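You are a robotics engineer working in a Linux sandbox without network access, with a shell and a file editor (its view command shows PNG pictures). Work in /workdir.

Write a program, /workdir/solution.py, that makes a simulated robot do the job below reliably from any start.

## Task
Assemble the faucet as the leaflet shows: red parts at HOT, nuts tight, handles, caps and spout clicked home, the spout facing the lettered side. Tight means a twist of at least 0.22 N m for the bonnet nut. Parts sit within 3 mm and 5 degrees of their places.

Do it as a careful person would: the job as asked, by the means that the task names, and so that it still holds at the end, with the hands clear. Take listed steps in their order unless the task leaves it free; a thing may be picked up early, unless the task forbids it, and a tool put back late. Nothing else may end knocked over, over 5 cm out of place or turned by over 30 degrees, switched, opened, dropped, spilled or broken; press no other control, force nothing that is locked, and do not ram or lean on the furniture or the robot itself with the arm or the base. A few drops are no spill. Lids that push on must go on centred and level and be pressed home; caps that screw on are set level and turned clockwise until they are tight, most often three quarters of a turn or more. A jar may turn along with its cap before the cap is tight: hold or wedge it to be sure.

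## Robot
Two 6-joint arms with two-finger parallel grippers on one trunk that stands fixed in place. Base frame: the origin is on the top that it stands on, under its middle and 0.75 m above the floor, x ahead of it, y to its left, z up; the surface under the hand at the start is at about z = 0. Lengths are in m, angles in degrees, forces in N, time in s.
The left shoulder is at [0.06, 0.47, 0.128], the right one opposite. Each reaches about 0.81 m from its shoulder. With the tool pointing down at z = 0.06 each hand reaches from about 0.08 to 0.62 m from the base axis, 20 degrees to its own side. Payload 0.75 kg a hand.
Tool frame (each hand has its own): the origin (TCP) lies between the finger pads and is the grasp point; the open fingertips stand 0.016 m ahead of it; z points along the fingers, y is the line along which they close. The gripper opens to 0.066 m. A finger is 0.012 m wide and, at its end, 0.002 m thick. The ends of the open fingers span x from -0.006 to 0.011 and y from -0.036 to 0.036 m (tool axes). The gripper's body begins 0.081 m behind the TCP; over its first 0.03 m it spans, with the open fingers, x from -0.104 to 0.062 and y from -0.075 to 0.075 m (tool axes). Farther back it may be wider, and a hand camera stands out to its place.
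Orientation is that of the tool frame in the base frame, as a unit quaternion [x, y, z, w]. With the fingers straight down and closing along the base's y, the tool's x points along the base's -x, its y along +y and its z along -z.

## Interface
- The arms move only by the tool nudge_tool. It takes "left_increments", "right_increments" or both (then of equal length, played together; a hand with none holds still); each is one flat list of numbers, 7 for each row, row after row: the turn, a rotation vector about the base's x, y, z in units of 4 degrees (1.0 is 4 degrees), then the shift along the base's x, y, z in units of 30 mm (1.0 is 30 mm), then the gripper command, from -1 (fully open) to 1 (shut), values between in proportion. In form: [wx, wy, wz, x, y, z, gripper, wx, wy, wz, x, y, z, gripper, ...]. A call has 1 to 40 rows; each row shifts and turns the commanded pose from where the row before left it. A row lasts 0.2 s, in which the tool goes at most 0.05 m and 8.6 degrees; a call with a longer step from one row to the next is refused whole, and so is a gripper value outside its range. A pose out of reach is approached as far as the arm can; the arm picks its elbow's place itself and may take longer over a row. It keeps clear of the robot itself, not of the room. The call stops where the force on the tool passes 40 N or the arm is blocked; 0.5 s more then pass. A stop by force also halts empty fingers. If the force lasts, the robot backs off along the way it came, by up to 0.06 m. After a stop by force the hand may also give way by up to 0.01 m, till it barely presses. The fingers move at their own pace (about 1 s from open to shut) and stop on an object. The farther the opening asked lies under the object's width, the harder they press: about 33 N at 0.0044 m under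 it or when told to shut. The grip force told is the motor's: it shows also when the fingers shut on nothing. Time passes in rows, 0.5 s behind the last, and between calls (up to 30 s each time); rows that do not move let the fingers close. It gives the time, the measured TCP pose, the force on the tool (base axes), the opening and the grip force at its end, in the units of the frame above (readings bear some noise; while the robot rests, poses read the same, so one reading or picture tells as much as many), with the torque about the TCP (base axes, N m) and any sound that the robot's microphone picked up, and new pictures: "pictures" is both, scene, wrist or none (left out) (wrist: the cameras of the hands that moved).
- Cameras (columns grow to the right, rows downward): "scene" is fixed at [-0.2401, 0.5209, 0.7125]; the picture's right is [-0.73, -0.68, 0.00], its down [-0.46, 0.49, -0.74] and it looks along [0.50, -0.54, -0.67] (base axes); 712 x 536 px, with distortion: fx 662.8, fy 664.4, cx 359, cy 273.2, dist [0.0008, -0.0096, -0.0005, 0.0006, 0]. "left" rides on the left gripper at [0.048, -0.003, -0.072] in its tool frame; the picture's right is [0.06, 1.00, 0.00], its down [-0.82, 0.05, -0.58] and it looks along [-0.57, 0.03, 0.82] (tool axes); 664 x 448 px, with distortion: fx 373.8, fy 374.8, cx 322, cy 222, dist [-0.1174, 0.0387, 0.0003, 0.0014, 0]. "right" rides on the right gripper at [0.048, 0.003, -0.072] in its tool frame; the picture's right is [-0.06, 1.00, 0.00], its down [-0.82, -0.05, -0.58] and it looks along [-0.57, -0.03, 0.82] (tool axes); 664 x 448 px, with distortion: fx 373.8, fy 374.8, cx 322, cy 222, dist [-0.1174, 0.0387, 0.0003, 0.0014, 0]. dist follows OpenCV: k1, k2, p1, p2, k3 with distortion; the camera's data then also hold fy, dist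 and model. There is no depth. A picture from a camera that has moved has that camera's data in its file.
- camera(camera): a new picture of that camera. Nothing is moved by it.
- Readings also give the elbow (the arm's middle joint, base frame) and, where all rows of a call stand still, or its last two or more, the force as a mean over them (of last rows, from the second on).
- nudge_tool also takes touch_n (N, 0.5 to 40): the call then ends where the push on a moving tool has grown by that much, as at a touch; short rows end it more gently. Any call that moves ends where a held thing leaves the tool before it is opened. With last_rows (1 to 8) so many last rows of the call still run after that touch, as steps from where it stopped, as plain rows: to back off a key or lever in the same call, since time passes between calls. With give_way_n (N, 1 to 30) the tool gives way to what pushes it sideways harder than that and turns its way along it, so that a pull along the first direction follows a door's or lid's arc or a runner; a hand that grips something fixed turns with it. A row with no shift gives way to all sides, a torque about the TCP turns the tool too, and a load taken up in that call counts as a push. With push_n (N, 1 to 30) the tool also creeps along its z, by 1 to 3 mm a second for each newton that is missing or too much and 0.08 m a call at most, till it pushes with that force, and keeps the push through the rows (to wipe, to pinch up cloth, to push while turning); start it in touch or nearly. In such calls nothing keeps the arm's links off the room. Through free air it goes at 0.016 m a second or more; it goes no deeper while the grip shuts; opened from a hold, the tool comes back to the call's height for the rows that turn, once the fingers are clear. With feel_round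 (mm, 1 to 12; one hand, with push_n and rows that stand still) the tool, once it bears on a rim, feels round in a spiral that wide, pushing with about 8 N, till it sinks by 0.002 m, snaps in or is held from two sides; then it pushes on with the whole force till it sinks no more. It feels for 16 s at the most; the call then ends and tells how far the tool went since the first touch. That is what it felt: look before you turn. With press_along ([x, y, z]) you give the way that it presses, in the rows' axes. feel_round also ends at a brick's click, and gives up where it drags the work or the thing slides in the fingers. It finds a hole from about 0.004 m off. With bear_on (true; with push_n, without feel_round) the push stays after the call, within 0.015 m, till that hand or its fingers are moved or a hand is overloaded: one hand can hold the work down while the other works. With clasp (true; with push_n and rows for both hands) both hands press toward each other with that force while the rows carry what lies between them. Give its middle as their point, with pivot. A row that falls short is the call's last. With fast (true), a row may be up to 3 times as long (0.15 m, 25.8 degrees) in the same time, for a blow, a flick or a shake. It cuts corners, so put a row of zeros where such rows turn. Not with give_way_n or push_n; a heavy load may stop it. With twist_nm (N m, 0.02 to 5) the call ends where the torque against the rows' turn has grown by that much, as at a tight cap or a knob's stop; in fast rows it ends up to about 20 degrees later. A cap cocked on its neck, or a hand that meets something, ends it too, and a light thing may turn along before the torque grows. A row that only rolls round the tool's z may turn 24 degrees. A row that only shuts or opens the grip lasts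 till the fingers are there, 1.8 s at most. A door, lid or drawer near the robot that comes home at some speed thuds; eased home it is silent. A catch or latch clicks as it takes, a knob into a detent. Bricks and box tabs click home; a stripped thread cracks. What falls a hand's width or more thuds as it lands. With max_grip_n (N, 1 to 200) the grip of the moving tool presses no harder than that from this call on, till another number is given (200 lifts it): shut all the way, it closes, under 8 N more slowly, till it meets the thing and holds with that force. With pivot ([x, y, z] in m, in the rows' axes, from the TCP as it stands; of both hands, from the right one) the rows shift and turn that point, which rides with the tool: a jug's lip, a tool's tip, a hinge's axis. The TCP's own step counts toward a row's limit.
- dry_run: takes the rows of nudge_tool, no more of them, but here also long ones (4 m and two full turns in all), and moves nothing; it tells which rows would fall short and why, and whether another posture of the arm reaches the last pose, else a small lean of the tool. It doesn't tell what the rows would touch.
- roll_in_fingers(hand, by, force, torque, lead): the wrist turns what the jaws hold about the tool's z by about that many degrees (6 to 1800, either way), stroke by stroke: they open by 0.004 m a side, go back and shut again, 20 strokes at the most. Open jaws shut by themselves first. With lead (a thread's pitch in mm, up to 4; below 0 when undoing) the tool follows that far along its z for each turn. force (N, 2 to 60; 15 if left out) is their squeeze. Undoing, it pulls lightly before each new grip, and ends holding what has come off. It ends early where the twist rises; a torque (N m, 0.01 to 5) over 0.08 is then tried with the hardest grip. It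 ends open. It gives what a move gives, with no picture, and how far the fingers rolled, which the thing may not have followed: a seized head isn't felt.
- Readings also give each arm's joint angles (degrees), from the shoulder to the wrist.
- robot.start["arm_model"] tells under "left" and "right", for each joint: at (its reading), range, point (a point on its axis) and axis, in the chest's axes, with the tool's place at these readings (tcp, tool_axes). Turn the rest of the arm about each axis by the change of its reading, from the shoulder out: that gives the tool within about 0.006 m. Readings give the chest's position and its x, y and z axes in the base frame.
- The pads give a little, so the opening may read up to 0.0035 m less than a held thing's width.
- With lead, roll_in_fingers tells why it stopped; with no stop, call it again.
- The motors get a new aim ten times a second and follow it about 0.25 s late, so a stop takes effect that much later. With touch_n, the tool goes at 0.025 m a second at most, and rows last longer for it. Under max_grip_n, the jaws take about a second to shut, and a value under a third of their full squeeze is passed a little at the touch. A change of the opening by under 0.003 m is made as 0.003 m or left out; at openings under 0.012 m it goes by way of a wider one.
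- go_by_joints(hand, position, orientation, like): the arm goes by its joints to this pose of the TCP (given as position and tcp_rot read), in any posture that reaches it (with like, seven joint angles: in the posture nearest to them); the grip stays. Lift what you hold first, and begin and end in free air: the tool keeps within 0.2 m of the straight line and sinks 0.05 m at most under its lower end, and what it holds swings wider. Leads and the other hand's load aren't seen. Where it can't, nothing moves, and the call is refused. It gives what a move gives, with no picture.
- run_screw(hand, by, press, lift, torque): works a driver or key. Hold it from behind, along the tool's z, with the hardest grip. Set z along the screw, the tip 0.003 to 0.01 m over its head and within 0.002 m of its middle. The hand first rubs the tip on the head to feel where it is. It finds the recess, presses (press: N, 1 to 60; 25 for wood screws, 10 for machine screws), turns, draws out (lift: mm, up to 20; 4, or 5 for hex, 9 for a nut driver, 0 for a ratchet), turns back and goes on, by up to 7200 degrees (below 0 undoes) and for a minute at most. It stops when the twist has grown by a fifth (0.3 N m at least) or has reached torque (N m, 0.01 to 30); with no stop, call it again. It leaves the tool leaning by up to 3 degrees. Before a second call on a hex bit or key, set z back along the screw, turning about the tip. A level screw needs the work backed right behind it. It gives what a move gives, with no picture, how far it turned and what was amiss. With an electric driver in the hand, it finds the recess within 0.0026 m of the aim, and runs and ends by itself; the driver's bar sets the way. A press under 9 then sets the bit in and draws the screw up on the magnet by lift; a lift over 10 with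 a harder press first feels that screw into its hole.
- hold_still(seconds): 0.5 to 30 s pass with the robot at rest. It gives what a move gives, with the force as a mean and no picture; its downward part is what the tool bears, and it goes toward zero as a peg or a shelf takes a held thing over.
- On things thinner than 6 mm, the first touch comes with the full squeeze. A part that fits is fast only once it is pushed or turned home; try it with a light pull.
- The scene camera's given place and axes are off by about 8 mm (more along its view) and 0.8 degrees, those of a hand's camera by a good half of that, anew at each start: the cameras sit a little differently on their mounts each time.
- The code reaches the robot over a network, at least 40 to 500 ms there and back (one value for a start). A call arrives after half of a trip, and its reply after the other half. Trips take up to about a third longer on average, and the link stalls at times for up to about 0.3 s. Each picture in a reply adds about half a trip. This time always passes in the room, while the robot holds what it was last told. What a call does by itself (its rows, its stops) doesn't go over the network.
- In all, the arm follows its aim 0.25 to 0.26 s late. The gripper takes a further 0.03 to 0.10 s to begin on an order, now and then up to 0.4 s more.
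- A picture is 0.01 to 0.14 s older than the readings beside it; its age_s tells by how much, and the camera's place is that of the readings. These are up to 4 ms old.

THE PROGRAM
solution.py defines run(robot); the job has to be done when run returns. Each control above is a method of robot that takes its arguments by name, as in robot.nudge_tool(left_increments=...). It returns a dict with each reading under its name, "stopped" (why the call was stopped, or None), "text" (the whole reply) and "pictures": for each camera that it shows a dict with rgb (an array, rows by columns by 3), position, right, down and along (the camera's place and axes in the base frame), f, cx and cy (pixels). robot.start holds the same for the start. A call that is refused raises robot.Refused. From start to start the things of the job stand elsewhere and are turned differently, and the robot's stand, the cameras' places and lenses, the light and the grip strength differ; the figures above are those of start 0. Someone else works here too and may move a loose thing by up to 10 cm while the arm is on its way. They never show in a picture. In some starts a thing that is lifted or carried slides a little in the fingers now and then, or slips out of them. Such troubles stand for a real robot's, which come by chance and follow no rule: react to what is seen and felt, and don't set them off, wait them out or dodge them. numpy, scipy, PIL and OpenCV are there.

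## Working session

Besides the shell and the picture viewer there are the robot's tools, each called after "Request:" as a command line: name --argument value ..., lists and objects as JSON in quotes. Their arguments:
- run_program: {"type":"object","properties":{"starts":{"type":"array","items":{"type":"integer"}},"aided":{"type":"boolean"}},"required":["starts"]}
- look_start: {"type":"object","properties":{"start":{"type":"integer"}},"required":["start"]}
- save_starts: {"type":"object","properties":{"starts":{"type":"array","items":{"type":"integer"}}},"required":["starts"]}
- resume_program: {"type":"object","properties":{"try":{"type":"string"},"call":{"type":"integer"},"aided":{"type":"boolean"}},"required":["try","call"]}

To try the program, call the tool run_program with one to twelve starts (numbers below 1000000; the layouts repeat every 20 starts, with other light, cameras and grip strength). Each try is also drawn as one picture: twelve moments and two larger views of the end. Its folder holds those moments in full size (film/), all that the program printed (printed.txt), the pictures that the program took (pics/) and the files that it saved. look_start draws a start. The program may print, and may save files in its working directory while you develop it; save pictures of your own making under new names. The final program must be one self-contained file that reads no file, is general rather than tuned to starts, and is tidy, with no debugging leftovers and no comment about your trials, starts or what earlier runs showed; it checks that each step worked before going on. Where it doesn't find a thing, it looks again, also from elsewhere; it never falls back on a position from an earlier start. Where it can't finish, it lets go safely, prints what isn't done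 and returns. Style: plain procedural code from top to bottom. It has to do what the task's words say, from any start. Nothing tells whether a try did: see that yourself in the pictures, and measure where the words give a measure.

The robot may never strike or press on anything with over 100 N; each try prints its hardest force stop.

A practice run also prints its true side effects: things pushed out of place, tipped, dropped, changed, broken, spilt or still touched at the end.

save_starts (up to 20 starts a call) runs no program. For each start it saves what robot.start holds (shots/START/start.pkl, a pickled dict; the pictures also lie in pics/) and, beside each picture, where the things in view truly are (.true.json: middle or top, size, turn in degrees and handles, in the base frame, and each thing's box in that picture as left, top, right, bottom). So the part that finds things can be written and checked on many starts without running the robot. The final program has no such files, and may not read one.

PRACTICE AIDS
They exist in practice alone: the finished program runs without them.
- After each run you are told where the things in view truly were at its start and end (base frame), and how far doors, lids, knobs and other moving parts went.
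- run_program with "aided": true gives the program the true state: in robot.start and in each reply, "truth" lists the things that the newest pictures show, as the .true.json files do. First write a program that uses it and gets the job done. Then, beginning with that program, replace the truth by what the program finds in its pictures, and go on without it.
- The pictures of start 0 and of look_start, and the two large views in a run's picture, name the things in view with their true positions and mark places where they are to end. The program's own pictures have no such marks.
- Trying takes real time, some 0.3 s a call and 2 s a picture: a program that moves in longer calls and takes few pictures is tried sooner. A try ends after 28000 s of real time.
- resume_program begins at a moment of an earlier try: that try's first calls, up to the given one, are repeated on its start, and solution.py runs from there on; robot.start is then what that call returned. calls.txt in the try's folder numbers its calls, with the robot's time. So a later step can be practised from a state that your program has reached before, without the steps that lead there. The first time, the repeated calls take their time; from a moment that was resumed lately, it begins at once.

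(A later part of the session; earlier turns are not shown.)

```bash
cd /workdir && cat src/65_plan.py src/70_grasp.py
```

```text
# ---------------------------------------------------------------- planning how to take a part and where to put it

PINCH = np.array([2.0, 0.0, 11.0]) * MM  # the point between the fingertips that meets the part's axis
HOLD = {"valve": (29.5, 13.4), "nut": (8.0, 37.4), "bell": (13.0, 47.0), "sleeve": (12.0, 40.4),
        "handle": (20.0, 20.4), "cap": (7.0, 20.5), "spout": (125.0, 16.0)}  # mm up the axis where it is held, its width there
SEAT = {"valve": 56.0, "nut": 65.0, "bell": 56.5, "sleeve": 56.5, "handle": 96.0, "cap": 118.5, "spout": 60.0}  # mm, of the foot
LEAN = {"valve": 30, "nut": 20, "bell": 30, "sleeve": 30, "handle": 20, "cap": 25, "spout": 56}  # of the tool at mounting
TIPPED = {"valve": 10, "nut": 15, "bell": 10, "sleeve": 10, "handle": 5, "cap": 15, "spout": 0}  # degrees from which it still settles
REGRASP = 7.0  # the cost of putting a part down and taking it again


def turns(kind):
    """The turns about its axis that leave a part looking the same."""
    step = {"handle": 90, "spout": 360}.get(kind, 15)
    return np.array([pose([0, 0, 0], spin(UP, yaw)) for yaw in range(0, 360, step)])


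def grasps(kind):
    """Tool poses in the part's frame; the grasps of one row hold it in the same way."""
    height = HOLD[kind][0]
    pitches = np.arange(-180, 180, 5)
    rises = 2 * (kind == "cap") * np.cos(np.radians(pitches)) + 2 * (kind == "valve") * np.abs(np.sin(np.radians(pitches)))
    rises += 2 * (KNOB_HEIGHT - height) * (kind == "handle") * (np.abs(pitches) > 90)
    holds = [(height + rise, 45 * (kind == "handle"), pitch) for rise, pitch in zip(rises, pitches)]
    if kind == "spout":
        holds = [(z, 0, pitch) for z in (height, 117) for pitch in range(-20, 21, 5)]
        holds += [(z, yaw, pitch) for z in (65, 85, 105) for yaw in range(0, 360, 15) for pitch in range(-90, 91, 10)]
    tools = np.array([pose(z * MM * UP, facing(yaw, pitch)) @ pose(-PINCH) for z, yaw, pitch in holds])
    if kind == "spout":  # its collar has to show in the hand's camera
        collars = np.array([apply(inverse(T @ S.arm["right"].mount), 0.03 * UP) for T in tools])
        tools = tools[np.abs(collars[:, 1]) < 0.56 * collars[:, 2]]
    return turns(kind)[None] @ tools[:, None]


def standoff(kind):
    """How far the hand keeps off before a grasp, and lifts after it."""
    return 0.033 if kind == "spout" else 0.05


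def opening_for(kind):
    return min(OPEN, (HOLD[kind][1] + 20) * MM)


def strain(hand, poses):
    """How awkward each tool pose is for the arm; infinite where it cannot take it."""
    q, possible, elbow, wrist = postures(hand, poses)
    shoulder = S.arm[hand].points[1]
    tilt = np.degrees(np.arccos(np.clip(-poses[:, 2, 2], -1, 1)))
    cost = (np.maximum(np.linalg.norm(wrist - shoulder, axis=1) - 0.47, 0) / 0.04) ** 2 + (tilt / 25) ** 2
    cost += (q[:, 3] / 1.2) ** 2 + (np.maximum(0.7 - q[:, 4], 0) / 0.2) ** 2 + (q[:, 5] / 2.4) ** 4
    cost += np.maximum(2 - np.minimum(q - LIMITS[:, 0], LIMITS[:, 1] - q).min(1) / 0.04, 0) ** 2
    return np.where(possible & (tilt < 57) & (SIDE[hand] * (elbow[:, 1] - shoulder[1]) < ELBOW_OUT), cost, np.inf), elbow, wrist


def grasp_costs(hand, part, T, tools):
    """The cost of each tool pose for taking or leaving the part when it is at T, with the ways there and away."""
    flat = tools.reshape(-1, 4, 4)
    stops = [flat, flat @ pose(-standoff(part.kind) * UP), pose(standoff(part.kind) * UP) @ flat]
    cost = np.mean([strain(hand, poses)[0] for poses in stops], 0)
    for other, failed in S.spoilt:
        apart = (flat - failed)[:, :3] / [0.4, 0.4, 0.4, 0.03]
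        cost += 4 * (other == hand) * np.exp(-(apart ** 2).sum((1, 2)))
    if part.kind == "handle":  # its knobs bar the way from the side
        cost[np.abs(flat[:, :3, 2] @ T[:3, 2]) < 0.55] = np.inf
    live = np.isfinite(cost)
    solids = obstacles(without=[part])
    if part.kind == "spout":
        line = apply(T, spout_line())
        solids = np.r_[solids, [rod(a, b, 9 * MM) for a, b in zip(line[2:], line[3:])], part_solids(new_part("spout", T))[:1]]
    solids = solids[[gaps(one[None], np.array([[*T[:3, 3], 0.0]]))[0] < 0.3 for one in solids]]
    own = hand_balls(opening_for(part.kind))
    own[-len(PALM_BALLS):, 3] += 0.005
    for poses in stops * bool(live.any()):
        elbow, wrist = strain(hand, poses[live])[1:]
        centres = np.concatenate([own[:, :3] @ poses[live, :3, :3].transpose(0, 2, 1) + poses[live, None, :3, 3],
                                  (0.7 * wrist + 0.3 * elbow)[:, None]], 1)
        balls = np.c_[centres.reshape(-1, 3), np.tile([*own[:, 3], 0.05], len(centres))]
        room = gaps(solids, balls).reshape(len(centres), -1).min(1)
        floor = np.minimum(gaps(S.boards, balls), balls[:, 2] - balls[:, 3]).reshape(len(centres), -1).min(1)
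        cost[live] += (np.maximum(0.012 - room, 0) / 0.006) ** 2 + (np.maximum(0.003 - floor, 0) / 0.002) ** 2
        cost[live] += np.where((room < 0.002) | (floor < -0.001), np.inf, 0)
    return cost.reshape(tools.shape[:-2])


def seat_pose(kind, boss):
    """Where a part belongs; the spout's arc points to the lettered side."""
    return S.body @ pose(BOSS[boss] * [1, 1, 0] + SEAT[kind] * MM * UP, spin(UP, 180))


def spots(part, count):
    """Level, free places that both arms reach, the best first and well apart."""
    x, y = np.mgrid[0.12:0.48:0.012, -0.36:0.36:0.012]
    points = np.c_[x.ravel(), y.ravel(), np.zeros(x.size)]
    foot = STACKS[part.kind][0][0] * MM + 0.008
    room = gaps(obstacles(without=[part]), np.c_[points + 0.02 * UP, np.full(x.size, foot)])
    edge = board_gap(points)
    points[:, 2] = 2 * BOARD[2] * (edge < 0)
    leans = np.array([pose(0.04 * UP, facing(yaw, pitch)) for yaw in range(-90, 91, 45) for pitch in (-25, -12, 0, 12, 25)])
    tools = (np.array([pose(point) for point in points])[:, None] @ leans).reshape(-1, 4, 4)
    costs = [np.minimum(strain(hand, tools)[0].reshape(len(points), -1).min(1), 15) for hand in HANDS]
    cost = sum(costs) + (np.maximum(0.05 - room, 0) / 0.02) ** 2
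    chosen = []
    for k in np.argsort(cost):
        if room[k] > 0.006 and abs(edge[k]) > foot and all(np.linalg.norm(points[k] - other) > 0.033 for other in chosen):
            chosen.append(points[k])
    return chosen[:count]


def roomy_spots(part, count):
    """Level places with room all round, where the part can lie and be taken from any side."""
    x, y = np.mgrid[0.15:0.45:0.02, -0.5:0.5:0.02]
    points = np.c_[x.ravel(), y.ravel(), np.zeros(x.size)]
    room = gaps(obstacles(without=[part]), np.c_[points + 0.02 * UP, np.zeros(x.size)])
    edge = board_gap(points)
    points[:, 2] = 2 * BOARD[2] * (edge < 0)
    span = np.hypot(points[:, 0] - 0.06, np.abs(points[:, 1]) - 0.47)
    cost = np.abs(span - 0.38) - 2 * np.minimum(room, 0.1) + 0.3 * np.linalg.norm(points - middle(part), axis=1)
    chosen = []
    for k in np.argsort(cost):
        if room[k] > 0.04 and abs(edge[k]) > 0.035 and all(np.linalg.norm(points[k] - other) > 0.06 for other in chosen):
            chosen.append(points[k])
    return chosen[:count]


def lying(part):
    """Poses in which the part could be laid on its side, or a handle on two of its knobs."""
    poses = []
    for point in roomy_spots(part, 3):
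        for yaw in range(0, 360, 45):
            R = spin(UP, yaw) @ (spin([1, 0, 0], TOPPLED) @ spin(UP, 45) if part.kind == "handle" else spin([1, 0, 0], 90))
            T = pose(point - R[:, 2] * MIDDLE[part.kind] * MM, R)
            poses.append(shifted(T, (point[2] - lowest(part.kind, T)) * UP))
    return poses


def rests(part):
    """Poses in which the part could be put down on the way; the spout stands only in its boss."""
    toppled = part.pose[2, 2] < 0.7
    if part.kind == "spout":
        poses = [seat_pose("spout", "middle") @ pose([0, 0, 0], spin(UP, yaw)) for yaw in range(0, 360, 20)]
    else:
        poses = [pose(point, spin(UP, yaw)) for point in spots(part, 12) + roomy_spots(part, 3 * toppled)
                 for yaw in ((0, 30, 60) if part.kind == "handle" else (0,))]
    if part.pose[2, 2] < -0.7:
        poses += [pose(point + STACKS[part.kind][-1][2] * MM * UP, facing(0)) for point in roomy_spots(part, 3)]
    return poses + (lying(part) if toppled else [])


def tippings(part, place):
    """The tilts at which a part may be let go at a place on the table, each with its cost.

    A handle that is set on two knobs with its foot the lower end falls upright."""
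    most = 75 if part.kind == "handle" and part.pose[2, 2] < 0.7 < place[2, 2] else TIPPED[part.kind]
    return [(tilt, min((tilt / 7) ** 2, 5 + (tilt / 35) ** 2)) for tilt in range(-most, most + 1, 5)]


def plan(part, boss):
    """The next move for a part: the hand, its grasp in the part's frame and where to put it (None: on the boss).

    With no boss named, the part is only to be put where it has room."""
    tools = grasps(part.kind)
    upright = -tools[:, 0, 2, 2] > np.cos(np.radians(LEAN[part.kind] + 0.1))

    def costs(T):
        return np.array([grasp_costs(hand, part, T, T @ tools) for hand in HANDS])

    first = costs(grounded(part))
    if boss is None:
        last, stops = np.full(first.shape[:2], np.inf), [pose(point) for point in roomy_spots(part, 6)] + lying(part)
    else:
        last = np.where(upright, 2 * costs(seat_pose(part.kind, boss)).min(2), np.inf)
        stops = [] if (first.min(2) + last).min() < last.min() + REGRASP or np.isinf(first.min()) else rests(part)
    taking = np.array([costs(T).min(2) for T in stops] + [last])
    leaving = np.array([np.min([np.roll(row, tilt // 5, 1) + cost for tilt, cost in tippings(part, T)], 0)
                        for T, row in zip(stops, taking)] + [last])
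    ahead = np.r_[np.full(len(stops), np.inf), 0.0]
    for _ in range(3):
        ahead[:-1] = REGRASP + ((taking[:-1, None] + leaving[None]).min((2, 3)) + ahead).min(1)
    if boss is None:
        ahead[:-1] = [REGRASP * (T[2, 2] < 0.7) for T in stops]
    total = first.min(2) + leaving + ahead[:, None, None]
    stop, k, row = np.unravel_index(total.argmin(), total.shape)
    if not np.isfinite(total.min()):
        return None
    return SimpleNamespace(part=part, hand=HANDS[k], grasp=tools[row, first[k, row].argmin()], stop=(stops + [None])[stop], cost=total.min())


# ---------------------------------------------------------------- taking parts and putting them down

def backed(T, distance):
    """Tool pose T drawn back along the fingers."""
    return T @ pose(-distance * UP)


def tool_yaw(T):
    return heading(np.cross(T[:3, 1], UP))


def other_hand(hand):
    return HANDS[1 - HANDS.index(hand)]


def name_of(part):
    return " ".join(filter(None, (part.colour, part.kind)))


def forget(part, doubted=False):
    """Strike a part from the known ones, so that it is looked for again; a doubted pose counts for less from then on."""
    S.parts = [other for other in S.parts if other is not part]
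    S.phantoms += [part] * doubted
    S.last_seen = middle(part)


def untwisted(T, model):
    """T turned about its own axis as the model is."""
    return pose(T[:3, 3], swing(model[:3, 2], T[:3, 2]) @ model[:3, :3])


def alike(kind, T, model):
    """Of the poses in which the part looks as it does at T, the one turned most like the model."""
    if kind in ("handle", "spout"):
        return max(T @ turns(kind), key=lambda other: other[:3, 0] @ model[:3, 0])
    return untwisted(T, model)


def refit(part, views):
    """Correct a loose part's pose from fresh views, or strike it from the known ones if it is not there."""
    poses = [part.pose, grounded(part)]
    if part.kind == "spout" or abs(part.pose[2, 2]) < 0.7:
        poses += [pose(middle(part), spin(UP, yaw)) @ pose(-middle(part)) @ part.pose for yaw in (-12, -8, -4, 4, 8, 12)]
    if part.kind == "spout" and part.pose[2, 2] < 0.7:
        poses += rocked(part)
    if part.kind != "spout" and (part.strayed or part.kind == "cap"):
        point = middle(part) * [1, 1, 0] + (lowest(part.kind, part.pose) + 0.014) * UP
        poses += resting(part.kind, point, True) + resting(part.kind, point, False)[0 if part.strayed else -1:]
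    ranked = scan(views, lambda eye: part_edges(part.kind, part.colour, eye), poses, square_grid(0.012, 0.002), 4)
    found = best_fit(part.kind, part.colour, leading(ranked, 3), views, (14, 9, 6, 4, 3, 3))
    latest = fit_part(found, views[-1:], (5, 3, 3), [3 * MM, 3 * MM, 1 * MM, 1e-3, 1e-3, 0.03 if part.kind == "handle" else 1e-3])
    say("refit", name_of(part), round(found.share, 2), round(latest, 2), dpose(part.pose, found.pose), "tilt", round(angle(found.pose[:3, 2], UP)), pose_truth(found))  #dev
    for view in views: shot("refit", view, [outline(view, part.kind, part.colour, found.pose)])  #dev
    if found.share < SURE[part.kind] or latest < 0.6 * SURE[part.kind]:
        forget(part, doubted=True)
        raise Trouble("the %s is not where it was" % name_of(part))
    part.pose = alike(part.kind, found.pose, part.pose)


def spans(hand, kind):
    """Whether the shut fingers stand as far apart as this kind of part is wide; a valve has two widths."""
    return -5 < S.arm[hand].width / MM - HOLD[kind][1] < (8 if kind == "valve" else 5)


def collar_swing(view, T):
    """How the held spout has swung from T about the y axis; its collar alone shows that."""
    def collar(eye):
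        edges = part_edges("spout", None, eye)
        return edges[edges[:, 2] < 0.0315]

    swings = [pose([0, 0, 0], spin([0, 1, 0], tilt)) for tilt in sorted(range(-30, 31), key=abs)]
    scores = [scan([view], collar, [one @ T], np.outer([-1.5, 0, 1.5], [0, MM, 0]), 2)[0][0] for one in swings]
    return swings[np.argmax(scores) if max(scores) > max(scores[:5]) + 0.08 else 0]


def see_held(hand, view):
    """Measure how the held part sits in the fingers; it may have slid down the pads or swung between them."""
    arm = S.arm[hand]
    kind, colour = arm.held.kind, arm.held.colour
    plumb = pose(PINCH, swing(UP, -view.tool[2, :3] * [1, 0, 1]))
    inner, before = SimpleNamespace(**vars(view)), inverse(plumb) @ arm.first_grip
    inner.camera, hinge = inverse(plumb) @ camera_mount(hand), inverse(before)[:3, 3]
    if kind == "spout":
        before = collar_swing(inner, before) @ before
    firm = new_part(kind, before, colour)
    firm.share = fit_part(firm, [inner], (12, 8, 5, 3, 3), [2 * MM, 0.3 * MM, 0.7 * MM, 0.02, 0.03, 0.05], hinge)
    firm.evidence += 0.2 * abs(firm.evidence) + 6
    poses = [pose([0, 0, slide * MM], spin([0, 1, 0], tilt)) @ before
             for slide in (-3, 0, 3, 6, 9) for tilt in (-36, -24, -12, -6, 0, 6, 12, 24, 36)]
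    fits = [firm]
    for _, T in scan([inner], lambda eye: part_edges(kind, colour, eye), poses, np.outer(np.arange(-2, 3), [1.2 * MM, 0, 0]), 4)[:4]:
        fit = new_part(kind, T, colour)
        fit.share = fit_part(fit, [inner], (12, 8, 5, 3, 3), [1.2 * MM, 0.3 * MM, 3 * MM, 0.02, 0.15, 0.1], hinge)
        ahead, _, down, _, swung, _ = np.abs(difference(before @ pose(hinge), fit.pose @ pose(hinge)))
        fit.evidence -= 1.5 * (ahead / MM) ** 2 + down / MM + 11 * swung
        fits.append(fit)
    best = max(fits, key=lambda fit: fit.evidence)
    say("held", round(best.share, 2), "firm" if best is firm else "LOOSE", dpose(before @ pose(hinge), best.pose @ pose(hinge)), [round(f.evidence) for f in fits], ft(hand), held_truth(hand, plumb @ best.pose))  #dev
    shot("held", view, [outline(view, kind, colour, view.tool @ plumb @ best.pose)])  #dev
    if not spans(hand, kind) or best.share < 0.6 * SURE[kind]:
        raise Trouble("the %s does not sit right in the fingers" % name_of(arm.held))
    arm.grip, arm.first_grip = plumb @ best.pose, plumb @ (before if best is firm else best.pose)


def approach(part, move, leeway):
    """Bring the open hand before the part and see it from there; whether the planned grasp still suits."""
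    hand, T = move.hand, grounded(part) @ move.grasp
    S.attempt = [(hand, T)]
    park(other_hand(hand))
    S.arm[hand].opening = opening_for(part.kind)
    views = [look_at(hand, apply(T, PINCH), tool_yaw(T), 0.2 + 0.08 * (part.kind == "spout"), turns=(70, -70, 45, -45, 100, -100))]
    travel(hand, backed(T, standoff(part.kind)))
    refit(part, [view for view in views if view is not None] + [look(hand)])
    change = difference(T, part.pose @ move.grasp)
    free = np.isfinite(grasp_costs(hand, part, grounded(part), grounded(part) @ move.grasp))
    return free and np.linalg.norm(change[:3]) < 0.01 * leeway and np.linalg.norm(change[3:]) < np.radians(8) * leeway


def close_on(part, move):
    """Bring the fingers round the part and shut them on it."""
    hand, T = move.hand, part.pose @ move.grasp
    glide(hand, backed(T, 0.025))
    settle(hand, backed(T, 0.025), 1.5 * MM, 4 * MM)
    glide(hand, backed(T, 0.002), 0.008)
    settle(hand, T, 1 * MM, 1 * MM, tries=6)
    say("at grasp", err(hand, T), ft(hand))  #dev
    if np.linalg.norm(tool_pose(hand)[:3, 3] - T[:3, 3]) > 0.004:
        raise Trouble("the fingers do not get round the %s" % name_of(part))
    set_fingers(hand, 0)
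    say("shut", err(hand, T), ft(hand))  #dev
    if not spans(hand, part.kind):
        set_fingers(hand, opening_for(part.kind))
        forget(part, doubted=True)
        raise Trouble("the fingers missed the %s" % name_of(part))


def take(part, move):
    """Take hold of the part, lift it and see how it sits."""
    hand, arm = move.hand, S.arm[move.hand]
    close_on(part, move)
    grip = inverse(tool_pose(hand)) @ part.pose
    R = swing(grip[:3, 2], grip[:3, 2] * [1, 0, 1]) @ grip[:3, :3]
    centre = apply(move.grasp, PINCH)
    arm.grip = arm.first_grip = pose(apply(grip, centre) * [1, 0, 1] - R @ centre, R)
    arm.held, part.hand, part.boss = part, hand, None
    glide(hand, shifted(part.pose @ move.grasp, standoff(part.kind) * UP))
    see_held(hand, look(hand))


def draw_back(hand):
    """Draw the hand a little way off: an empty one along its fingers, a laden one upward."""
    T = tool_pose(hand)
    goals = [backed(T, 0.045), shifted(T, 0.045 * UP), backed(T, 0.025), shifted(T, 0.025 * UP)]
    for goal in goals if S.arm[hand].held is None else goals[1::2]:
        if posture(hand, goal) is not None:
            glide(hand, goal)
            return


def let_go(hand):
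    """Open the fingers where they are and draw them back."""
    arm = S.arm[hand]
    part, arm.held = arm.held, None
    part.pose = tool_pose(hand) @ arm.grip
    relax(hand, [0.0 if part.clicked else 0.6])
    set_fingers(hand, max(opening_for(part.kind), min(OPEN, arm.width + 0.012)))
    part.hand = None
    draw_back(hand)


def best_turn(hand, places, tipped=False):
    """Of these places and the poses that look like them, tipped if that may be, the one in which the arm best leaves its part."""
    arm, options = S.arm[hand], []
    hull = np.c_[hull_points(arm.held.kind, arm.grip), np.ones(len(hull_points(arm.held.kind, arm.grip)))]
    for T in places:
        tilts, costs = np.array(tippings(arm.held, T) if tipped else [(0, 0)]).T
        rocks = np.array([pose(PINCH, spin([0, 1, 0], tilt)) @ pose(-PINCH) for tilt in tilts])
        tools = (T @ turns(arm.held.kind) @ inverse(arm.grip))[:, None] @ rocks
        tools[..., 2, 3] += lowest(arm.held.kind, T) - (tools[..., 2, :] @ hull.T).min(2)
        costs = grasp_costs(hand, arm.held, T, tools) + costs
        options.append((costs.min(), tools[np.unravel_index(costs.argmin(), costs.shape)]))
    cost, tool = min(options, key=lambda option: option[0])
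    if not np.isfinite(cost):
        raise Trouble("the %s arm cannot place the %s as it holds it" % (hand, name_of(arm.held)))
    S.attempt = [(hand, tool)]
    return tool @ arm.grip


def set_down(hand, place, margin):
    """Lower the held part onto the table from this far above its place, and let go."""
    arm = S.arm[hand]
    T = place @ inverse(arm.grip)
    travel(hand, shifted(T, standoff(arm.held.kind) * UP))
    glide(hand, shifted(T, margin * UP))
    settle(hand, shifted(T, margin * UP), 2 * MM, 3 * MM)
    glide(hand, shifted(T, -0.01 * UP), 0.003, contact=True, touch_n=4)
    say("down", err(hand, T), ft(hand))  #dev
    let_go(hand)


def put_down(hand, place):
    """Carry the held part to a place on the table and set it down there."""
    arm = S.arm[hand]
    part = arm.held
    travel(hand, shifted(best_turn(hand, [place], True) @ inverse(arm.grip), standoff(part.kind) * UP))
    see_held(hand, look(hand))
    set_down(hand, best_turn(hand, [place], True), 0.011)
    part.pose = place
```

```bash
cd /workdir && cat src/75_mount.py
```

```text
# ---------------------------------------------------------------- mounting parts on the body

WAY_IN = {"valve": (20, 20, 13), "nut": (40, 6.6, 3), "bell": (53.5, 4.5, 2.4), "sleeve": (23.5, 23.5, 17), "handle": (14, 14, 8),
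          "cap": (3.5, 3.5, 2.8), "spout": (20, 20, 12)}  # mm over its place: clear of all, at the narrow entry, surely inside
OVERSHOOT = {"valve": 0.7, "nut": 0.4, "bell": 1.0, "sleeve": 1.3, "handle": -0.2, "cap": 0.6, "spout": 0.0}  # mm a held part lies beyond its outline's fit
PECKS = ([(0, 0), (-1.5, 0), (1.5, 0), (0, 1.5), (0, -1.5)], [(0, 0), (3, 0), (-3, 0), (0, 0), (1.5, 1.5), (-1.5, -1.5)],
         [(1.5, -1.5), (-1.5, 1.5), (0, 3), (0, -3), (0, 0)])  # mm ahead and aside at which the entry is felt for
CLICKS = {"handle": 27, "cap": 24, "spout": 30}  # the hardest push, in N, on the parts that click home
TIP = np.array([2.3, 0.0, 16.3]) * MM  # the end of the shut fingers
DROOP = 2.4  # degrees by which a spout leans towards its outlet until it has clicked


def hide_held(view):
    """A copy of the view in which what the hand holds counts as covered."""
    arm = S.arm[view.hand]
    view = SimpleNamespace(**vars(view))
    if arm.held is not None:
        eye = apply(inverse(view.tool @ arm.grip), view.camera[:3, 3])
        pixels = project(view, apply(view.tool @ arm.grip, part_edges(arm.held.kind, arm.held.colour, eye)[:, :3]))
        hull = [cv2.convexHull(np.clip(pixels, -2000, 2000).astype(np.int32))]
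        view.covered = cv2.polylines(cv2.fillPoly(view.covered.copy(), hull, 255), hull, True, 255, 9)
    return view


def see_body(view):
    """Correct the body's place, which a push or a person may have changed; whether the view shows it."""
    view = hide_held(view)
    guesses = [S.body] + [guess for guess in [label_guess(view)] if guess is not None]
    fits = [fit_body(view, guess, reaches, (0.01, 0.01, 1e-4, 1e-3, 1e-3, 0.05))
            for guess in guesses for reaches in ((4, 3, 3), (20, 14, 9, 5, 3, 3))]
    match, share, body = max(fits, key=lambda fit: fit[1] * fit[0].tried)
    marks = match_edges(view, carried(body, landmarks(apply(inverse(body), view.camera[:3, 3]))), 3)
    met = (np.abs(misfit(view, marks, marks.points, 1.0)[0]) < 1.5).sum()
    say("body", round(share, 2), match.tried, "marks", met, marks.tried, dpose(S.body, body))  #dev
    if share < 0.35 or met < max(15, 0.45 * marks.tried):
        shot("nobody", view, [body_outline(view)])  #dev
        return False
    for part in S.parts:
        if part.boss is not None:
            part.pose = body @ inverse(S.body) @ part.pose
    S.body = body
    return True


def find_body(hand):
    """Look for the body from higher up."""
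    for x, y in ((0, 0.05), (0, -0.03), (0.07, 0.12), (-0.07, 0.12)):
        view = look_at(hand, apply(S.body, [x, y * SIDE[hand], 0.04]), 0, 0.3)
        if view is not None and see_body(view):
            return
    raise Trouble("the faucet body is not to be seen")


def peephole(hand, T, target):
    """T moved level, if there is room, so that the camera sees the target past the held part."""
    ray, way = T[:3, :3] @ spin([0, -1, 0], 8.5)[:, 2], target - (T @ camera_mount(hand))[:3, 3]
    aside = shifted(T, way - ray * way[2] / ray[2])
    near = np.linalg.norm(aside[:3, 3] - T[:3, 3]) < 0.07
    return aside if near and free_posture(hand, aside, obstacles(hand), 0.003) is not None else T


def hover(hand, place):
    """Hold the part centred over a place, given in the body's frame; gives the tool pose that seats it there."""
    arm = S.arm[hand]
    clear = WAY_IN[arm.held.kind][0] * MM * UP
    for _ in range(4):
        aimed = best_turn(hand, [S.body @ place]) @ inverse(arm.grip)
        place = inverse(S.body) @ aimed @ arm.grip
        travel(hand, peephole(hand, shifted(aimed, clear + 0.018 * UP), (S.body @ place)[:3, 3] + clear))
        view = look(hand)
        see_held(hand, view)
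        if not see_body(view):
            find_body(hand)
            travel(hand, shifted(S.body @ place @ inverse(arm.grip), clear + 0.018 * UP))
        shot("hover", view, [body_outline(view), held_outline(view, hand)])  #dev
        T = S.body @ place @ inverse(arm.grip)
        if np.linalg.norm(difference(aimed, T) / [0.008, 0.008, 0.008, 0.1, 0.1, 0.1]) < 1:
            glide(hand, shifted(T, clear + 0.018 * UP), 0.01)
            settle(hand, shifted(T, clear + 0.008 * UP), 1 * MM, 3 * MM, arm.grip[:3, 3])
            return T
    raise Trouble("the %s cannot be brought over its place" % name_of(arm.held))


def run_up(hand, T, point, entry):
    """The pose from which the shoulder alone swings this point of the tool through its entry, and the tool square at T."""
    arm = S.arm[hand]
    _, joints, axes = forward(hand, arm.q + arm.error[:6])
    lever = np.cross(axes[1], apply(T, point) - joints[1])[2]
    at, over = (pose(joints[1], spin(axes[1], np.degrees(rise / lever))) @ pose(-joints[1]) @ T for rise in (entry, entry + 0.005))
    return shifted(over, (apply(T, point) - apply(at, point)) * [1, 1, 0])


def sink(hand, T, point, inside, hardest):
    """Lower this point of the tool to where T puts it by strides of the shoulder, pressing only below the height `inside`.

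    Gives the height left, infinite if the point slid off sideways, and whether it clicked."""
    arm, lead = S.arm[hand], press_lead(hand)
    sag, drag = leads(hand, arm.q)
    rest, push, touched = arm.q + sag, 0.0, None
    miss = apply(tool_pose(hand), point) - apply(T, point)
    for stride in range(1, 40):
        command = rest + push * lead
        command[1] = rest[1] + drag[1] + 3 * stride * lead[1]
        reply = send(hand, [command])
        before, miss = miss, apply(tool_pose(hand), point) - apply(T, point)
        held_up = felt(hand) > 4 and before[2] - miss[2] < 0.0012
        say("   sink", round(push), (miss * 1e3).round(1), err(hand, T)[3:], ft(hand))  #dev
        if reply.get("heard") == "snap":
            return miss[2], True
        if miss[2] < inside and felt(hand) > 4:
            push, touched = felt(hand) + 3 * held_up, miss if touched is None else touched
        if touched is not None and np.hypot(*(miss - touched)[:2]) > 0.0035:
            return np.inf, False
        if reply["stopped"] or miss[2] < -0.004 or (held_up and felt(hand) > (hardest if miss[2] < inside else 4.5)):
            break
    return miss[2], False


def seat(hand, place, hardest):
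    """Feel the held part onto a place on the body, press it with up to this force and let go."""
    arm = S.arm[hand]
    part, place, highest = arm.held, inverse(S.body) @ place, 0.0
    clear, entry, inside = np.array(WAY_IN[part.kind]) * MM
    for pecks in PECKS:
        T, foot = hover(hand, place), arm.grip[:3, 3]
        for ahead, aside in pecks:
            aim = shifted(T, spin(UP, tool_yaw(T)) @ [ahead - OVERSHOOT[part.kind], aside, 0] * MM)
            height = (apply(tool_pose(hand), foot) - apply(T, foot))[2]
            low = np.clip(highest - entry + inside - 0.001, inside, inside + 0.002)
            if height > entry + 0.016:
                settle(hand, shifted(aim, height * UP), 0.7 * MM, 3 * MM, foot)
                if not creep(hand, run_up(hand, aim, foot, entry), foot):
                    say("CREEP MET", (ahead, aside), err(hand, T), ft(hand))  #dev
                    glide(hand, shifted(tool_pose(hand), 0.006 * UP))
                    continue
            settle(hand, run_up(hand, aim, foot, entry), 0.5 * MM, 1.5 * MM, foot)
            height, part.clicked = sink(hand, aim, foot, low + 0.001 * (part.kind in CLICKS), hardest)
            if part.clicked or height < low:
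                let_go(hand)
                return
            say("STUCK", (ahead, aside), round(height * 1e3, 1))  #dev
            relax(hand)
            if height == np.inf:
                break
            highest = max(highest, height)
            glide(hand, shifted(tool_pose(hand), 0.004 * UP))
        glide(hand, shifted(T, (clear + 0.012) * UP), 0.008)
    raise Trouble("the %s does not go onto its place" % name_of(part))


def side_views(target, distance):
    """Pictures of a place on the body from two sides, by the hand that is there if it can."""
    near = min(HANDS, key=lambda hand: np.linalg.norm(tool_pose(hand)[:3, 3] - target))
    stands = [(hand, heading(target - S.arm[hand].points[1])) for hand in (near, other_hand(near))]
    for hand, yaw in [(near, tool_yaw(tool_pose(near)))] + stands:
        park(other_hand(hand))
        views = [view for view in (look_at(hand, target, yaw + turn, distance, 10) for turn in (-35, 35)) if view is not None]
        if any(see_body(view) for view in views[::-1]):
            return views
    find_body(hand)
    raise Trouble("the faucet cannot be seen from near by")


def measure(part):
    """Look at a mounted part from two sides; gives its height over its seat, its lean and its turn."""
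    home = seat_pose(part.kind, part.boss)
    target = apply(home, (STACKS[part.kind][-1][2] - 5 if part.kind != "spout" else 110) * MM * UP)
    views = side_views(target, 0.25 if part.kind == "spout" else 0.17)
    home, fits, yaws = seat_pose(part.kind, part.boss), [], [heading(part.pose[:3, 0])]
    droop = spin([0, 1, 0], DROOP * (part.kind == "spout" and not part.clicked))
    if part.kind == "spout":
        poses = [pose(home[:3, 3], spin(UP, yaw) @ droop) for yaw in range(0, 360, 3)]
        ranked = scan(views, lambda eye: part_edges("spout", None, eye), poses, np.outer([0, 2, 5, 10], MM * UP), 4)
        yaws += [heading(T[:3, 0]) for _, T in ranked[:2]]
    for T in [pose(home[:3, 3] + height * MM * UP, spin(UP, yaw) @ droop) for yaw in yaws for height in (0, 3, 6, 10, 15, 20)]:
        fits.append(new_part(part.kind, T, part.colour))
        fits[-1].share = fit_part(fits[-1], views, (8, 5, 3, 3), [1.5 * MM, 1.5 * MM, 4 * MM, 0.04, 0.04, 0.15])
    found = max(fits, key=lambda fit: fit.evidence)
    say("measure", name_of(part), round(found.share, 2), dpose(home, alike(part.kind, found.pose, home)), [round(f.evidence) for f in fits], seat_truth(part))  #dev
    for view in views: shot("measure", view, [outline(view, part.kind, part.colour, found.pose)])  #dev
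    if found.share < 0.55 * SURE[part.kind] and not part.clicked:
        forget(part)
        raise Trouble("the %s is not on its place" % name_of(part))
    part.pose = alike(part.kind, found.pose, home)
    return part.pose[2, 3] - home[2, 3], angle(part.pose[:3, 2], UP), wrapped(heading(part.pose[:3, 0]) - heading(home[:3, 0]))


def come_over(part, height, point, pitches, opening):
    """Bring a hand just over a mounted part; gives it and the pose that puts this point of the tool on the axis at this height."""
    for _ in range(3):
        home = seat_pose(part.kind, part.boss)
        tools = np.array([home @ pose(height * MM * UP, facing(yaw, pitch)) @ pose(-point)
                          for yaw in range(0, 360, 15) for pitch in pitches])
        costs = np.array([grasp_costs(hand, part, home, tools) + postures(hand, tools)[0][:, 5] ** 2 for hand in HANDS])
        if not np.isfinite(costs.min()):
            break
        k, turn = np.unravel_index(costs.argmin(), costs.shape)
        hand, grasp = HANDS[k], inverse(S.body) @ tools[turn]
        S.attempt = [(hand, tools[turn])]
        park(other_hand(hand))
        S.arm[hand].opening = opening
        travel(hand, shifted(tools[turn], 0.03 * UP))
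        if see_body(look(hand)):
            return hand, S.body @ grasp
        find_body(hand)
    raise Trouble("no hand gets over the %s" % name_of(part))


def roll(part, height, sense):
    """Roll the nut up to a turn and a half; gives how far, and whether it ended at the torque that counts as tight."""
    hand, T = come_over(part, height + 11, PINCH * [0, 0, 1], [0], 0.056)
    rolled = 0.0
    for _ in range(3):
        glide(hand, backed(T, 0.002), 0.008)
        settle(hand, T, 0.7 * MM, 1.5 * MM)
        reply = S.robot.roll_in_fingers(hand=hand, by=180 * sense, force=20, torque=0.3 if sense > 0 else 0.5, lead=1.5 * sense)
        take_readings(reply)
        S.arm[hand].lead = leads(hand, S.arm[hand].q)[0]
        say("rolled", reply["fingers rolled"], reply["strokes"], err(hand, T), ft(hand))  #dev
        rolled += abs(reply["fingers rolled"])
        set_fingers(hand, 0.056)
        if reply["stopped"]:
            break
    glide(hand, backed(T, 0.03))
    return rolled, "rose to the torque" in (reply["stopped"] or "")


def tighten(part):
    """Roll the nut down until the twist has twice in a row risen to the torque asked for."""
    rolled, stops = 0.0, 0
    for _ in range(9):
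        turned_by, tight = roll(part, max(4.0 - rolled / 240, 0), 1)
        rolled, stops = rolled + turned_by, (stops + 1 if turned_by < 45 else 1) * tight
        if stops == 2:
            return
    raise Trouble("the nut does not come tight")


def press(part):
    """Push a handle or a cap home with the shut fingertips."""
    hand, T = come_over(part, STACKS[part.kind][-1][2], TIP, range(-20, 21, 5), 0.0)
    glide(hand, shifted(T, 0.014 * UP))
    settle(hand, run_up(hand, T, TIP, 0.005), 0.7 * MM, 2 * MM, TIP)
    part.clicked = sink(hand, T, TIP, 0.008, 30)[1]
    relax(hand)
    glide(hand, shifted(T, 0.04 * UP))
    set_fingers(hand, OPEN)


def swivel(part):
    """Turn the spout in its boss towards the lettered side, as far as one grasp allows; press it home if it needs but little."""
    tools, measured = grasps("spout")[:, 0], part.pose
    turn = wrapped(heading(S.body[:3, 0]) + 180 - heading(measured[:3, 0]))
    yaws = np.linspace(0, turn, int(abs(turn) / 15) + 2)
    stages = [measured @ pose([0, 0, 0], spin(UP, yaw)) for yaw in yaws]
    costs = np.maximum.accumulate([[grasp_costs(hand, part, T, T @ tools) for hand in HANDS] for T in stages])
    costs = (costs + (np.abs(turn - yaws) / 5 + REGRASP * (yaws != turn))[:, None, None])[1:]
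    if not np.isfinite(costs.min()):
        raise Trouble("no hand can turn the spout")
    stage, k, row = np.unravel_index(costs.argmin(), costs.shape)
    hand, move = HANDS[k], SimpleNamespace(hand=HANDS[k], grasp=tools[row])
    say("SWIVEL", move.hand, round(costs.min(), 1), round(turn), round(yaws[stage + 1]), apply(move.grasp, PINCH).round(3), round(angle(move.grasp[:3, 2], -UP)))  #dev
    approach(part, move, 1.0)
    part.pose = untwisted(part.pose, measured)
    close_on(part, move)
    try:
        grip, home = inverse(tool_pose(hand)) @ part.pose, seat_pose("spout", part.boss)
        start = pose([*home[:2, 3], part.pose[2, 3]], spin(UP, heading(measured[:3, 0])))
        for yaw in np.linspace(0, yaws[stage + 1], int(abs(yaws[stage + 1]) / 12) + 2)[1:]:
            goal = start @ pose([0, 0, 0], spin(UP, yaw)) @ inverse(grip)
            glide(hand, goal, turn=3.0)
            say("   turned", round(yaw), err(hand, goal), ft(hand))  #dev
        if abs(turn) < 5:
            part.clicked = sink(hand, shifted(goal, -0.003 * UP), grip[:3, 3], 0.012, CLICKS["spout"])[1]
        part.pose = tool_pose(hand) @ grip
    finally:
        relax(hand, [0.0])
        set_fingers(hand, opening_for("spout"))
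    draw_back(hand)
```

```bash
cd /workdir && cat src/90_main.py; cat tmp/cover.py; cat solution_dev.py solution_drop.py
```

```text
# ---------------------------------------------------------------- the job

STEPS = [("valve", "red", "hot"), ("valve", "blue", "cold"), ("nut", None, "hot"), ("nut", None, "cold"),
         ("sleeve", None, "middle"), ("bell", None, "hot"), ("bell", None, "cold"), ("handle", None, "hot"),
         ("handle", None, "cold"), ("cap", "red", "hot"), ("cap", "blue", "cold"), ("spout", None, "middle")]
NEAR = ((-0.11, 0.28, 0), (0.03, 0.28, 0), (0.16, 0.26, 0), (0.03, 0.13, -90), (0.03, 0.27, -90), (0.02, 0.41, -90))
WIDE = ((-0.12, 0.05, 0), (0.1, 0.05, 0), (-0.12, 0.12, -90), (0.14, 0.12, -90), (0.17, 0.3, -60), (0.1, 0.46, 0), (0.1, 0.44, 60))


def survey(targets):
    """Pictures of the table from above; each target is x, y and yaw in the body's frame, mirrored for the right hand."""
    views = []
    for hand in HANDS:
        park(other_hand(hand))
        S.arm[hand].opening = OPEN
        views += [look_at(hand, apply(S.body, [x, y * SIDE[hand], 0]), yaw * SIDE[hand], 0.36) for x, y, yaw in targets]
    return [view for view in views if view is not None]


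def first_look():
    """Calibrate, and find the boards, the leaflet and the parts."""
    calibrate()
    S.scenery = [solid(S.body @ pose([0, 0, 0.11]), [0.5, 0.6, 0.11]), solid(S.body @ pose([0.4, 0, 0.14]), [0.18, 0.4, 0.14])]
    views = survey(NEAR)
    for view in views:
        calibrate_body(place_camera(view))
    refine_calibration()
    views = [place_camera(view) for view in views]
    if not find_scenery(views) and not find_scenery(views + survey(WIDE)):
        raise Trouble("the boards and the leaflet are not to be seen")
    find_parts(views)
    say(calib_str()); say("missing", missing())  #dev
    search_far()


def look_round(point):
    """Pictures of a place from three sides."""
    hand = "left" if point[1] > 0 else "right"
    park(other_hand(hand))
    S.arm[hand].opening = OPEN
    bearing = heading(point - S.arm[hand].points[1])
    return [view for view in (look_at(hand, point, bearing + turn, 0.3) for turn in (-55, 0, 55)) if view is not None]


def examine(point, near, radius):
    """Look at a place for missing parts that lie within this radius of any of the near points."""
    views = look_round(point)
    places = [place for place in odd_places(views) if np.linalg.norm(near - place[1], axis=1).min() < radius]
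    fits = fits_at(places, (True, False)) + spout_fits(views)
    for part in fits:
        part.strayed = True
    say("examine", (point * 1e3).round(), [(name_of(f), round(f.score, 2), round(f.share, 2), (middle(f) * 1e3).round(), round(angle(f.pose[:3, 2], UP)), pose_truth(f)) for f in fits[:3]])  #dev
    for view in views: shot("examine", view, [outline(view, f.kind, f.colour, f.pose) for f in fits[:1]])  #dev
    adopt(fits, 0.5)


def examine_boss(kind, colour, boss):
    """Look whether a falling part has caught on its boss."""
    home = seat_pose(kind, boss)
    views = look_round(home[:3, 3] + 0.02 * UP)
    if views and any(see_body(view) for view in views):
        rolls = [spin(UP, yaw) for yaw in range(0, 360, 10)] if kind == "spout" else attitudes(kind, True)
        poses = [seat_pose(kind, boss) @ pose(height * MM * UP, R) for height in range(0, int(WAY_IN[kind][0]) + 5, 4) for R in rolls]
        ranked = scan(views, lambda eye: part_edges(kind, colour, eye), poses, square_grid(0.009, 0.003), 2)
        part = best_fit(kind, colour, leading(ranked, 5), views, (8, 6, 4, 3, 3, 2))
        say("on boss", name_of(part), round(part.share, 2), dpose(home, part.pose), pose_truth(part))  #dev
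        for view in views: shot("boss", view, [outline(view, kind, colour, part.pose)])  #dev
        S.parts += [part] * bool(part.share > SURE[kind])


def search_near(kind, colour, boss):
    """Look for lost parts where the table has changed, round the place where one was last seen, and on the boss."""
    changes, done, last = changed_places(), [], S.last_seen * [1, 1, 0]
    say("changes", (np.array(changes) * 1e3).round().tolist())  #dev
    for point in changes:
        if len(done) < 5 and missing() and all(np.linalg.norm(point - other) > 0.07 for other in done):
            examine(point, np.array(changes), 0.045)
            done.append(point)
    if missing():
        examine(last, last[None], 0.13)
    if (kind, colour) in missing() and np.linalg.norm((seat_pose(kind, boss)[:3, 3] - last)[:2]) < 0.07:
        examine_boss(kind, colour, boss)
    S.last_seen = None


def search_far():
    """Look over the whole table for the missing parts, and closely at whatever may be one."""
    for targets in (NEAR, WIDE):
        if missing():
            views = survey(targets)
            for guess in sorted(fits_at(odd_places(views), (True, False)) + spout_fits(views), key=likelihood)[:-6:-1]:
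                if guess.score > 0.35 and (guess.kind, guess.colour) in missing():
                    examine(middle(guess), middle(guess)[None], 0.035)
    say("after search missing", missing())  #dev


def locate(kind, colour, boss):
    """The loose parts of this kind; what has gone astray is looked for first."""
    if S.last_seen is not None:
        search_near(kind, colour, boss)
    for _ in range(3):
        if not loose(kind, colour):
            search_far()
        if loose(kind, colour):
            return loose(kind, colour)
        S.phantoms = []
    raise Hopeless("no %s is to be seen" % kind)


def loose(kind, colour):
    return [part for part in S.parts if (part.kind, part.colour, part.boss) == (kind, colour, None)]


def next_move(parts, boss):
    """The best move for one of these parts; if all are hemmed in, one that takes a neighbour out of the way."""
    neighbours = [other for other in S.parts if other.boss is None and other.kind != "spout"
                  and 0 < min(np.linalg.norm(middle(other) - middle(part)) for part in parts) < 0.085]
    neighbours.sort(key=lambda other: min(np.linalg.norm(middle(other) - middle(part)) for part in parts))
    for group, goal in [(parts, boss)] + [([other], None) for other in neighbours]:
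        moves = [move for move in (plan(part, goal) for part in group) if move is not None]
        if moves:
            return min(moves, key=lambda move: move.cost)
    for part in parts:
        forget(part, doubted=True)
    raise Trouble("no hand can take the %s as it lies" % name_of(parts[0]))


def fetch(kind, colour, boss):
    """Get a part into a hand that can mount it, putting it down and taking it anew as often as that needs.

    Gives the hand and the place to seat it in; a spout may be seated askew, to be turned afterwards."""
    leeway = 1.0
    for _ in range(12):
        move = next_move(locate(kind, colour, boss), boss)
        part = move.part
        say("PLAN", name_of(part), boss, move.hand, round(move.cost, 1), "tilt", round(angle((part.pose @ move.grasp)[:3, 2], -UP)), "at", (part.pose[:3, 3] * 1e3).round(), "to", None if move.stop is None else (move.stop[:3, 3] * 1e3).round())  #dev
        if not approach(part, move, leeway):
            leeway = min(leeway + 0.7, 3.0)
            continue
        leeway = 1.0
        take(part, move)
        if move.stop is None:
            return move.hand, shifted(seat_pose(kind, boss), 0.005 * (kind == "nut") * UP)
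        if kind == "spout" and move.stop[2, 2] > 0.9:
            return move.hand, move.stop
        put_down(move.hand, move.stop)
    raise Trouble("the %s cannot be brought to hand" % kind)


def note_table():
    """Keep a picture of the table, so that what moves later can be told."""
    S.before = scene_view()


def mount(kind, colour, boss):
    """Do one step of the leaflet, or what is left of it, and check it.

    A spout cannot be turned once it has clicked, so one that is held askew or at a slant is seated lightly first."""
    part = next((part for part in S.parts if (part.kind, part.boss) == (kind, boss)), None)
    if part is None:
        hand, place = fetch(kind, colour, boss)
        part = S.arm[hand].held
        square = angle(place[:3, 0], seat_pose(kind, boss)[:3, 0]) < 1 and angle(S.arm[hand].grip[:3, 2], -UP) < 28
        seat(hand, place, CLICKS.get(kind, 6) if square or kind != "spout" else 6)
        part.boss = boss
    if kind == "nut":
        tighten(part)
    height, lean, turn = measure(part)
    if kind in ("handle", "cap") and not part.clicked and height < 0.007 and abs(turn) < 4:
        press(part)
        height, lean, turn = measure(part)
    for _ in range(6 * (kind == "spout")):
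        if height < 0.012 and not part.clicked:
            swivel(part)
            height, lean, turn = measure(part)
    if kind == "spout" and part.clicked and abs(turn) > 5:
        raise Hopeless("the spout has clicked home %.0f degrees askew" % abs(turn))
    say("RESULT", name_of(part), boss, part.clicked, round(height * 1e3, 1), round(lean, 1), round(turn, 1))  #dev
    if not part.clicked and (height > 0.0025 or lean > 4.5 or kind in CLICKS):
        for _ in range(2 * (kind == "nut")):
            roll(part, max(height / MM, 3), -1)
        part.boss = None
        raise Trouble("the %s does not sit right" % name_of(part))
    part.done = True


def recover():
    """After trouble: bring the hands into free air, and set down what they still hold."""
    S.spoilt, S.attempt = S.spoilt + S.attempt, []
    for hand, arm in S.arm.items():
        part = arm.held
        if clearance(hand, arm.q, obstacles(hand)) < 0.01:
            relax(hand)
            draw_back(hand)
        if part is None:
            arm.opening = OPEN
            continue
        part.pose = tool_pose(hand) @ arm.grip
        if part.kind == "spout":
            stands = (seat_pose("spout", "middle"), shifted(S.holder, 0.009 * UP))
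            seat(hand, best_turn(hand, [T @ pose([0, 0, 0], spin(UP, yaw)) for T in stands for yaw in range(0, 360, 15)]), 6)
        else:
            places = [pose(point) for point in spots(part, 6) + roomy_spots(part, 6)]
            set_down(hand, best_turn(hand, places + lying(part), True), 0.03)
            forget(part)


def release():
    """Lower what a hand still holds until it touches, and let go."""
    for hand, arm in S.arm.items():
        while arm.held is not None:
            T = tool_pose(hand)
            if glide(hand, shifted(T, -0.03 * UP), 0.004, contact=True, touch_n=4)["stopped"] or T[2, 3] < 0.03:
                let_go(hand)


def attempt(action, *arguments):
    """Try an action; gives the trouble that it ran into, if any, be it a refusal or a fit with nothing to go on."""
    try:
        action(*arguments)
    except (Trouble, S.robot.Refused, ValueError, IndexError, cv2.error) as trouble:
        say("TROUBLE", trouble, where())  #dev
        return trouble
    return None


def insist(action, *arguments):
    """Try an action until it works, recovering in between; gives the last trouble if it never does."""
    S.spoilt = []
    trouble = attempt(action, *arguments)
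    for _ in range(10):
        if trouble is not None and not isinstance(trouble, Hopeless):
            trouble = attempt(recover) or attempt(action, *arguments)
    return trouble


def clear_away():
    """Leave both hands empty, open and well away from the work."""
    for hand in HANDS:
        S.arm[hand].opening = OPEN if S.arm[hand].held is None else 0.0
        park(hand)


def undone():
    """The steps of the leaflet that are still to be done."""
    done = [(part.kind, part.colour, part.boss) for part in S.parts if part.done]
    return [step for step in STEPS if step not in done]


def run(robot):
    begin(robot)
    trouble = insist(first_look)
    checkpoint("found")  #dev
    work(trouble)  #dev
def work(trouble=None):  #dev
    for _ in range(2 * len(STEPS)):
        if undone() and trouble is None:
            trouble = insist(note_table) or insist(mount, *undone()[0])
            checkpoint("step%d" % (len(STEPS) - len(undone())) + "x" * (trouble is not None))  #dev
    if undone():
        if insist(recover) is not None:
            attempt(release)
        print("Stopped, because %s." % (trouble or "parts keep coming loose"))
        print("Not done: %s." % ", ".join("%s (%s)" % (kind, boss) for kind, _, boss in undone()))
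    insist(clear_away)
    say("END", len(undone()))  #dev
import sys,re,os,json; sys.path.insert(0,'/workdir')
from offline import *
P.say=lambda *a:None
kinds=os.environ.get('KINDS','handle').split(); N=int(os.environ.get('N',30))
rng=np.random.default_rng(int(os.environ.get('SEED',0)))
runs=[r for r in sorted(os.listdir('runs')) if re.match('03[89]_',r) and os.path.exists(f'runs/{r}/ck_step11.pkl')]
STEP={'valve':[(1,'cold')],'nut':[(2,'hot'),(3,'cold')],'sleeve':[(4,'middle')],'bell':[(5,'hot'),(6,'cold')],'handle':[(7,'hot'),(8,'cold')],'cap':[(9,'hot'),(10,'cold')],'spout':[(11,'middle')]}
TILT={'valve':[0,90,90],'nut':[0,90,180],'sleeve':[0,90,180],'bell':[0,90,180],'handle':[0,153,153],'cap':[0,90,170],'spout':[90]}
out=[]
for kind in kinds:
  for i in range(N):
    run=rng.choice(runs); step,boss=STEP[kind][rng.integers(len(STEP[kind]))]
    c=pickle.load(open(f'runs/{run}/ck_step{step}.pkl','rb')); vars(S).update(c['state']); S.spoilt=[]
    col={'hot':'red','cold':'blue'}[boss] if kind in('valve','cap') else None
    p=[q for q in S.parts if q.kind==kind and q.boss is None and q.colour==col][0]; start=middle(p); goal=seat_pose(kind,boss)[:3,3]
    tilt=TILT[kind][i%len(TILT[kind])]
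    while True:
        u=rng.uniform(0.2,1); pt=(start*(1-u)+goal*u+rng.normal(0,.06,3))*[1,1,0]
        R=spin(UP,rng.uniform(0,360))@spin([0,1,0],tilt)@spin(UP,45 if kind=='handle' else rng.choice([90,270]))
        T=pose(pt-R[:,2]*MIDDLE[kind]*MM,R); T=shifted(T,-lowest(kind,T)*UP)
        H=hull_points(kind,T); T=shifted(T,0.008*(board_gap([pt])[0]<0)*UP); H=hull_points(kind,T)
        if gaps(obstacles(without=[p]),np.c_[H,np.zeros(len(H))]).min()>0.001: break
    p.pose=T; p.strayed=True; trace=[]; t=time.time(); room=gaps(obstacles(without=[p]),np.c_[H,np.zeros(len(H))]).min()
    tools=grasps(kind); first=np.array([grasp_costs(hand,p,T,T@tools) for hand in HANDS])
    for k in range(6):
        m=plan(p,boss)
        if m is None: trace.append('NONE'); break
        trace.append(f"{m.hand[0]}{m.cost:.0f}/{angle((p.pose@m.grasp)[:3,2],-UP):.0f}")
        if m.stop is None or (kind=='spout' and m.stop[2,2]>.9): break
        a=S.arm[m.hand]; a.held=p; a.grip=inverse(m.grasp); p.hand=m.hand
        try: Q=best_turn(m.hand,[m.stop],True); trace.append(f"({angle(Q[:3,2],UP):.0f})")
        except Trouble: trace.append('NOPLACE')
        a.held=p.hand=None; p.pose=m.stop
    print(kind,tilt,run[9:],boss,(apply(inverse(S.body),pt)[:2]*1e3).round(),'room',round(room*1e3),'first',np.isfinite(first).sum((1,2)),' '.join(trace),round(time.time()-t),flush=True)
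import sys; sys.path.insert(0,'/workdir')
from devrun import *
def run(robot):
    guarded(P.run,Logged(robot))
import sys; sys.path.insert(0,'/workdir')
from devrun import *
RUN,CK,*ROWS=open('/workdir/tmp/resume.txt').read().split()
ROWS=[int(x) for x in ROWS]
D=dict(left=None)
gv,cg,co=P.grip_value,P.check_grip,P.close_on
def grip_value(hand):
    if D['left'] is not None and S.arm[hand].held is not None:
        D['left']-=1
        if D['left']<0: return float(np.clip(1-2*(S.arm[hand].width+0.012)/OPEN,-1,1))
    return gv(hand)
def check_grip(hand):
    if D['left'] is not None and D['left']<0:
        say('DROPPED at',(tool_pose(hand)[:3,3]*1e3).round())
        S.robot.nudge_tool(**{hand+'_increments':[0,0,0,0,0,0,-1]*8}); D['left']=None
        take_readings(S.robot.nudge_tool(**{hand+'_increments':[0,0,0,0,0,0,1]*8}))
        if S.arm[hand].held is not None: say('not dropped')
    cg(hand)
def close_on(part,move):
    co(part,move)
    if ROWS and part.boss is None: D['left']=ROWS.pop(0)
P.grip_value,P.check_grip,P.close_on=grip_value,check_grip,close_on
def run(robot):
    restore(robot,RUN,CK)
    guarded(P.work)
```

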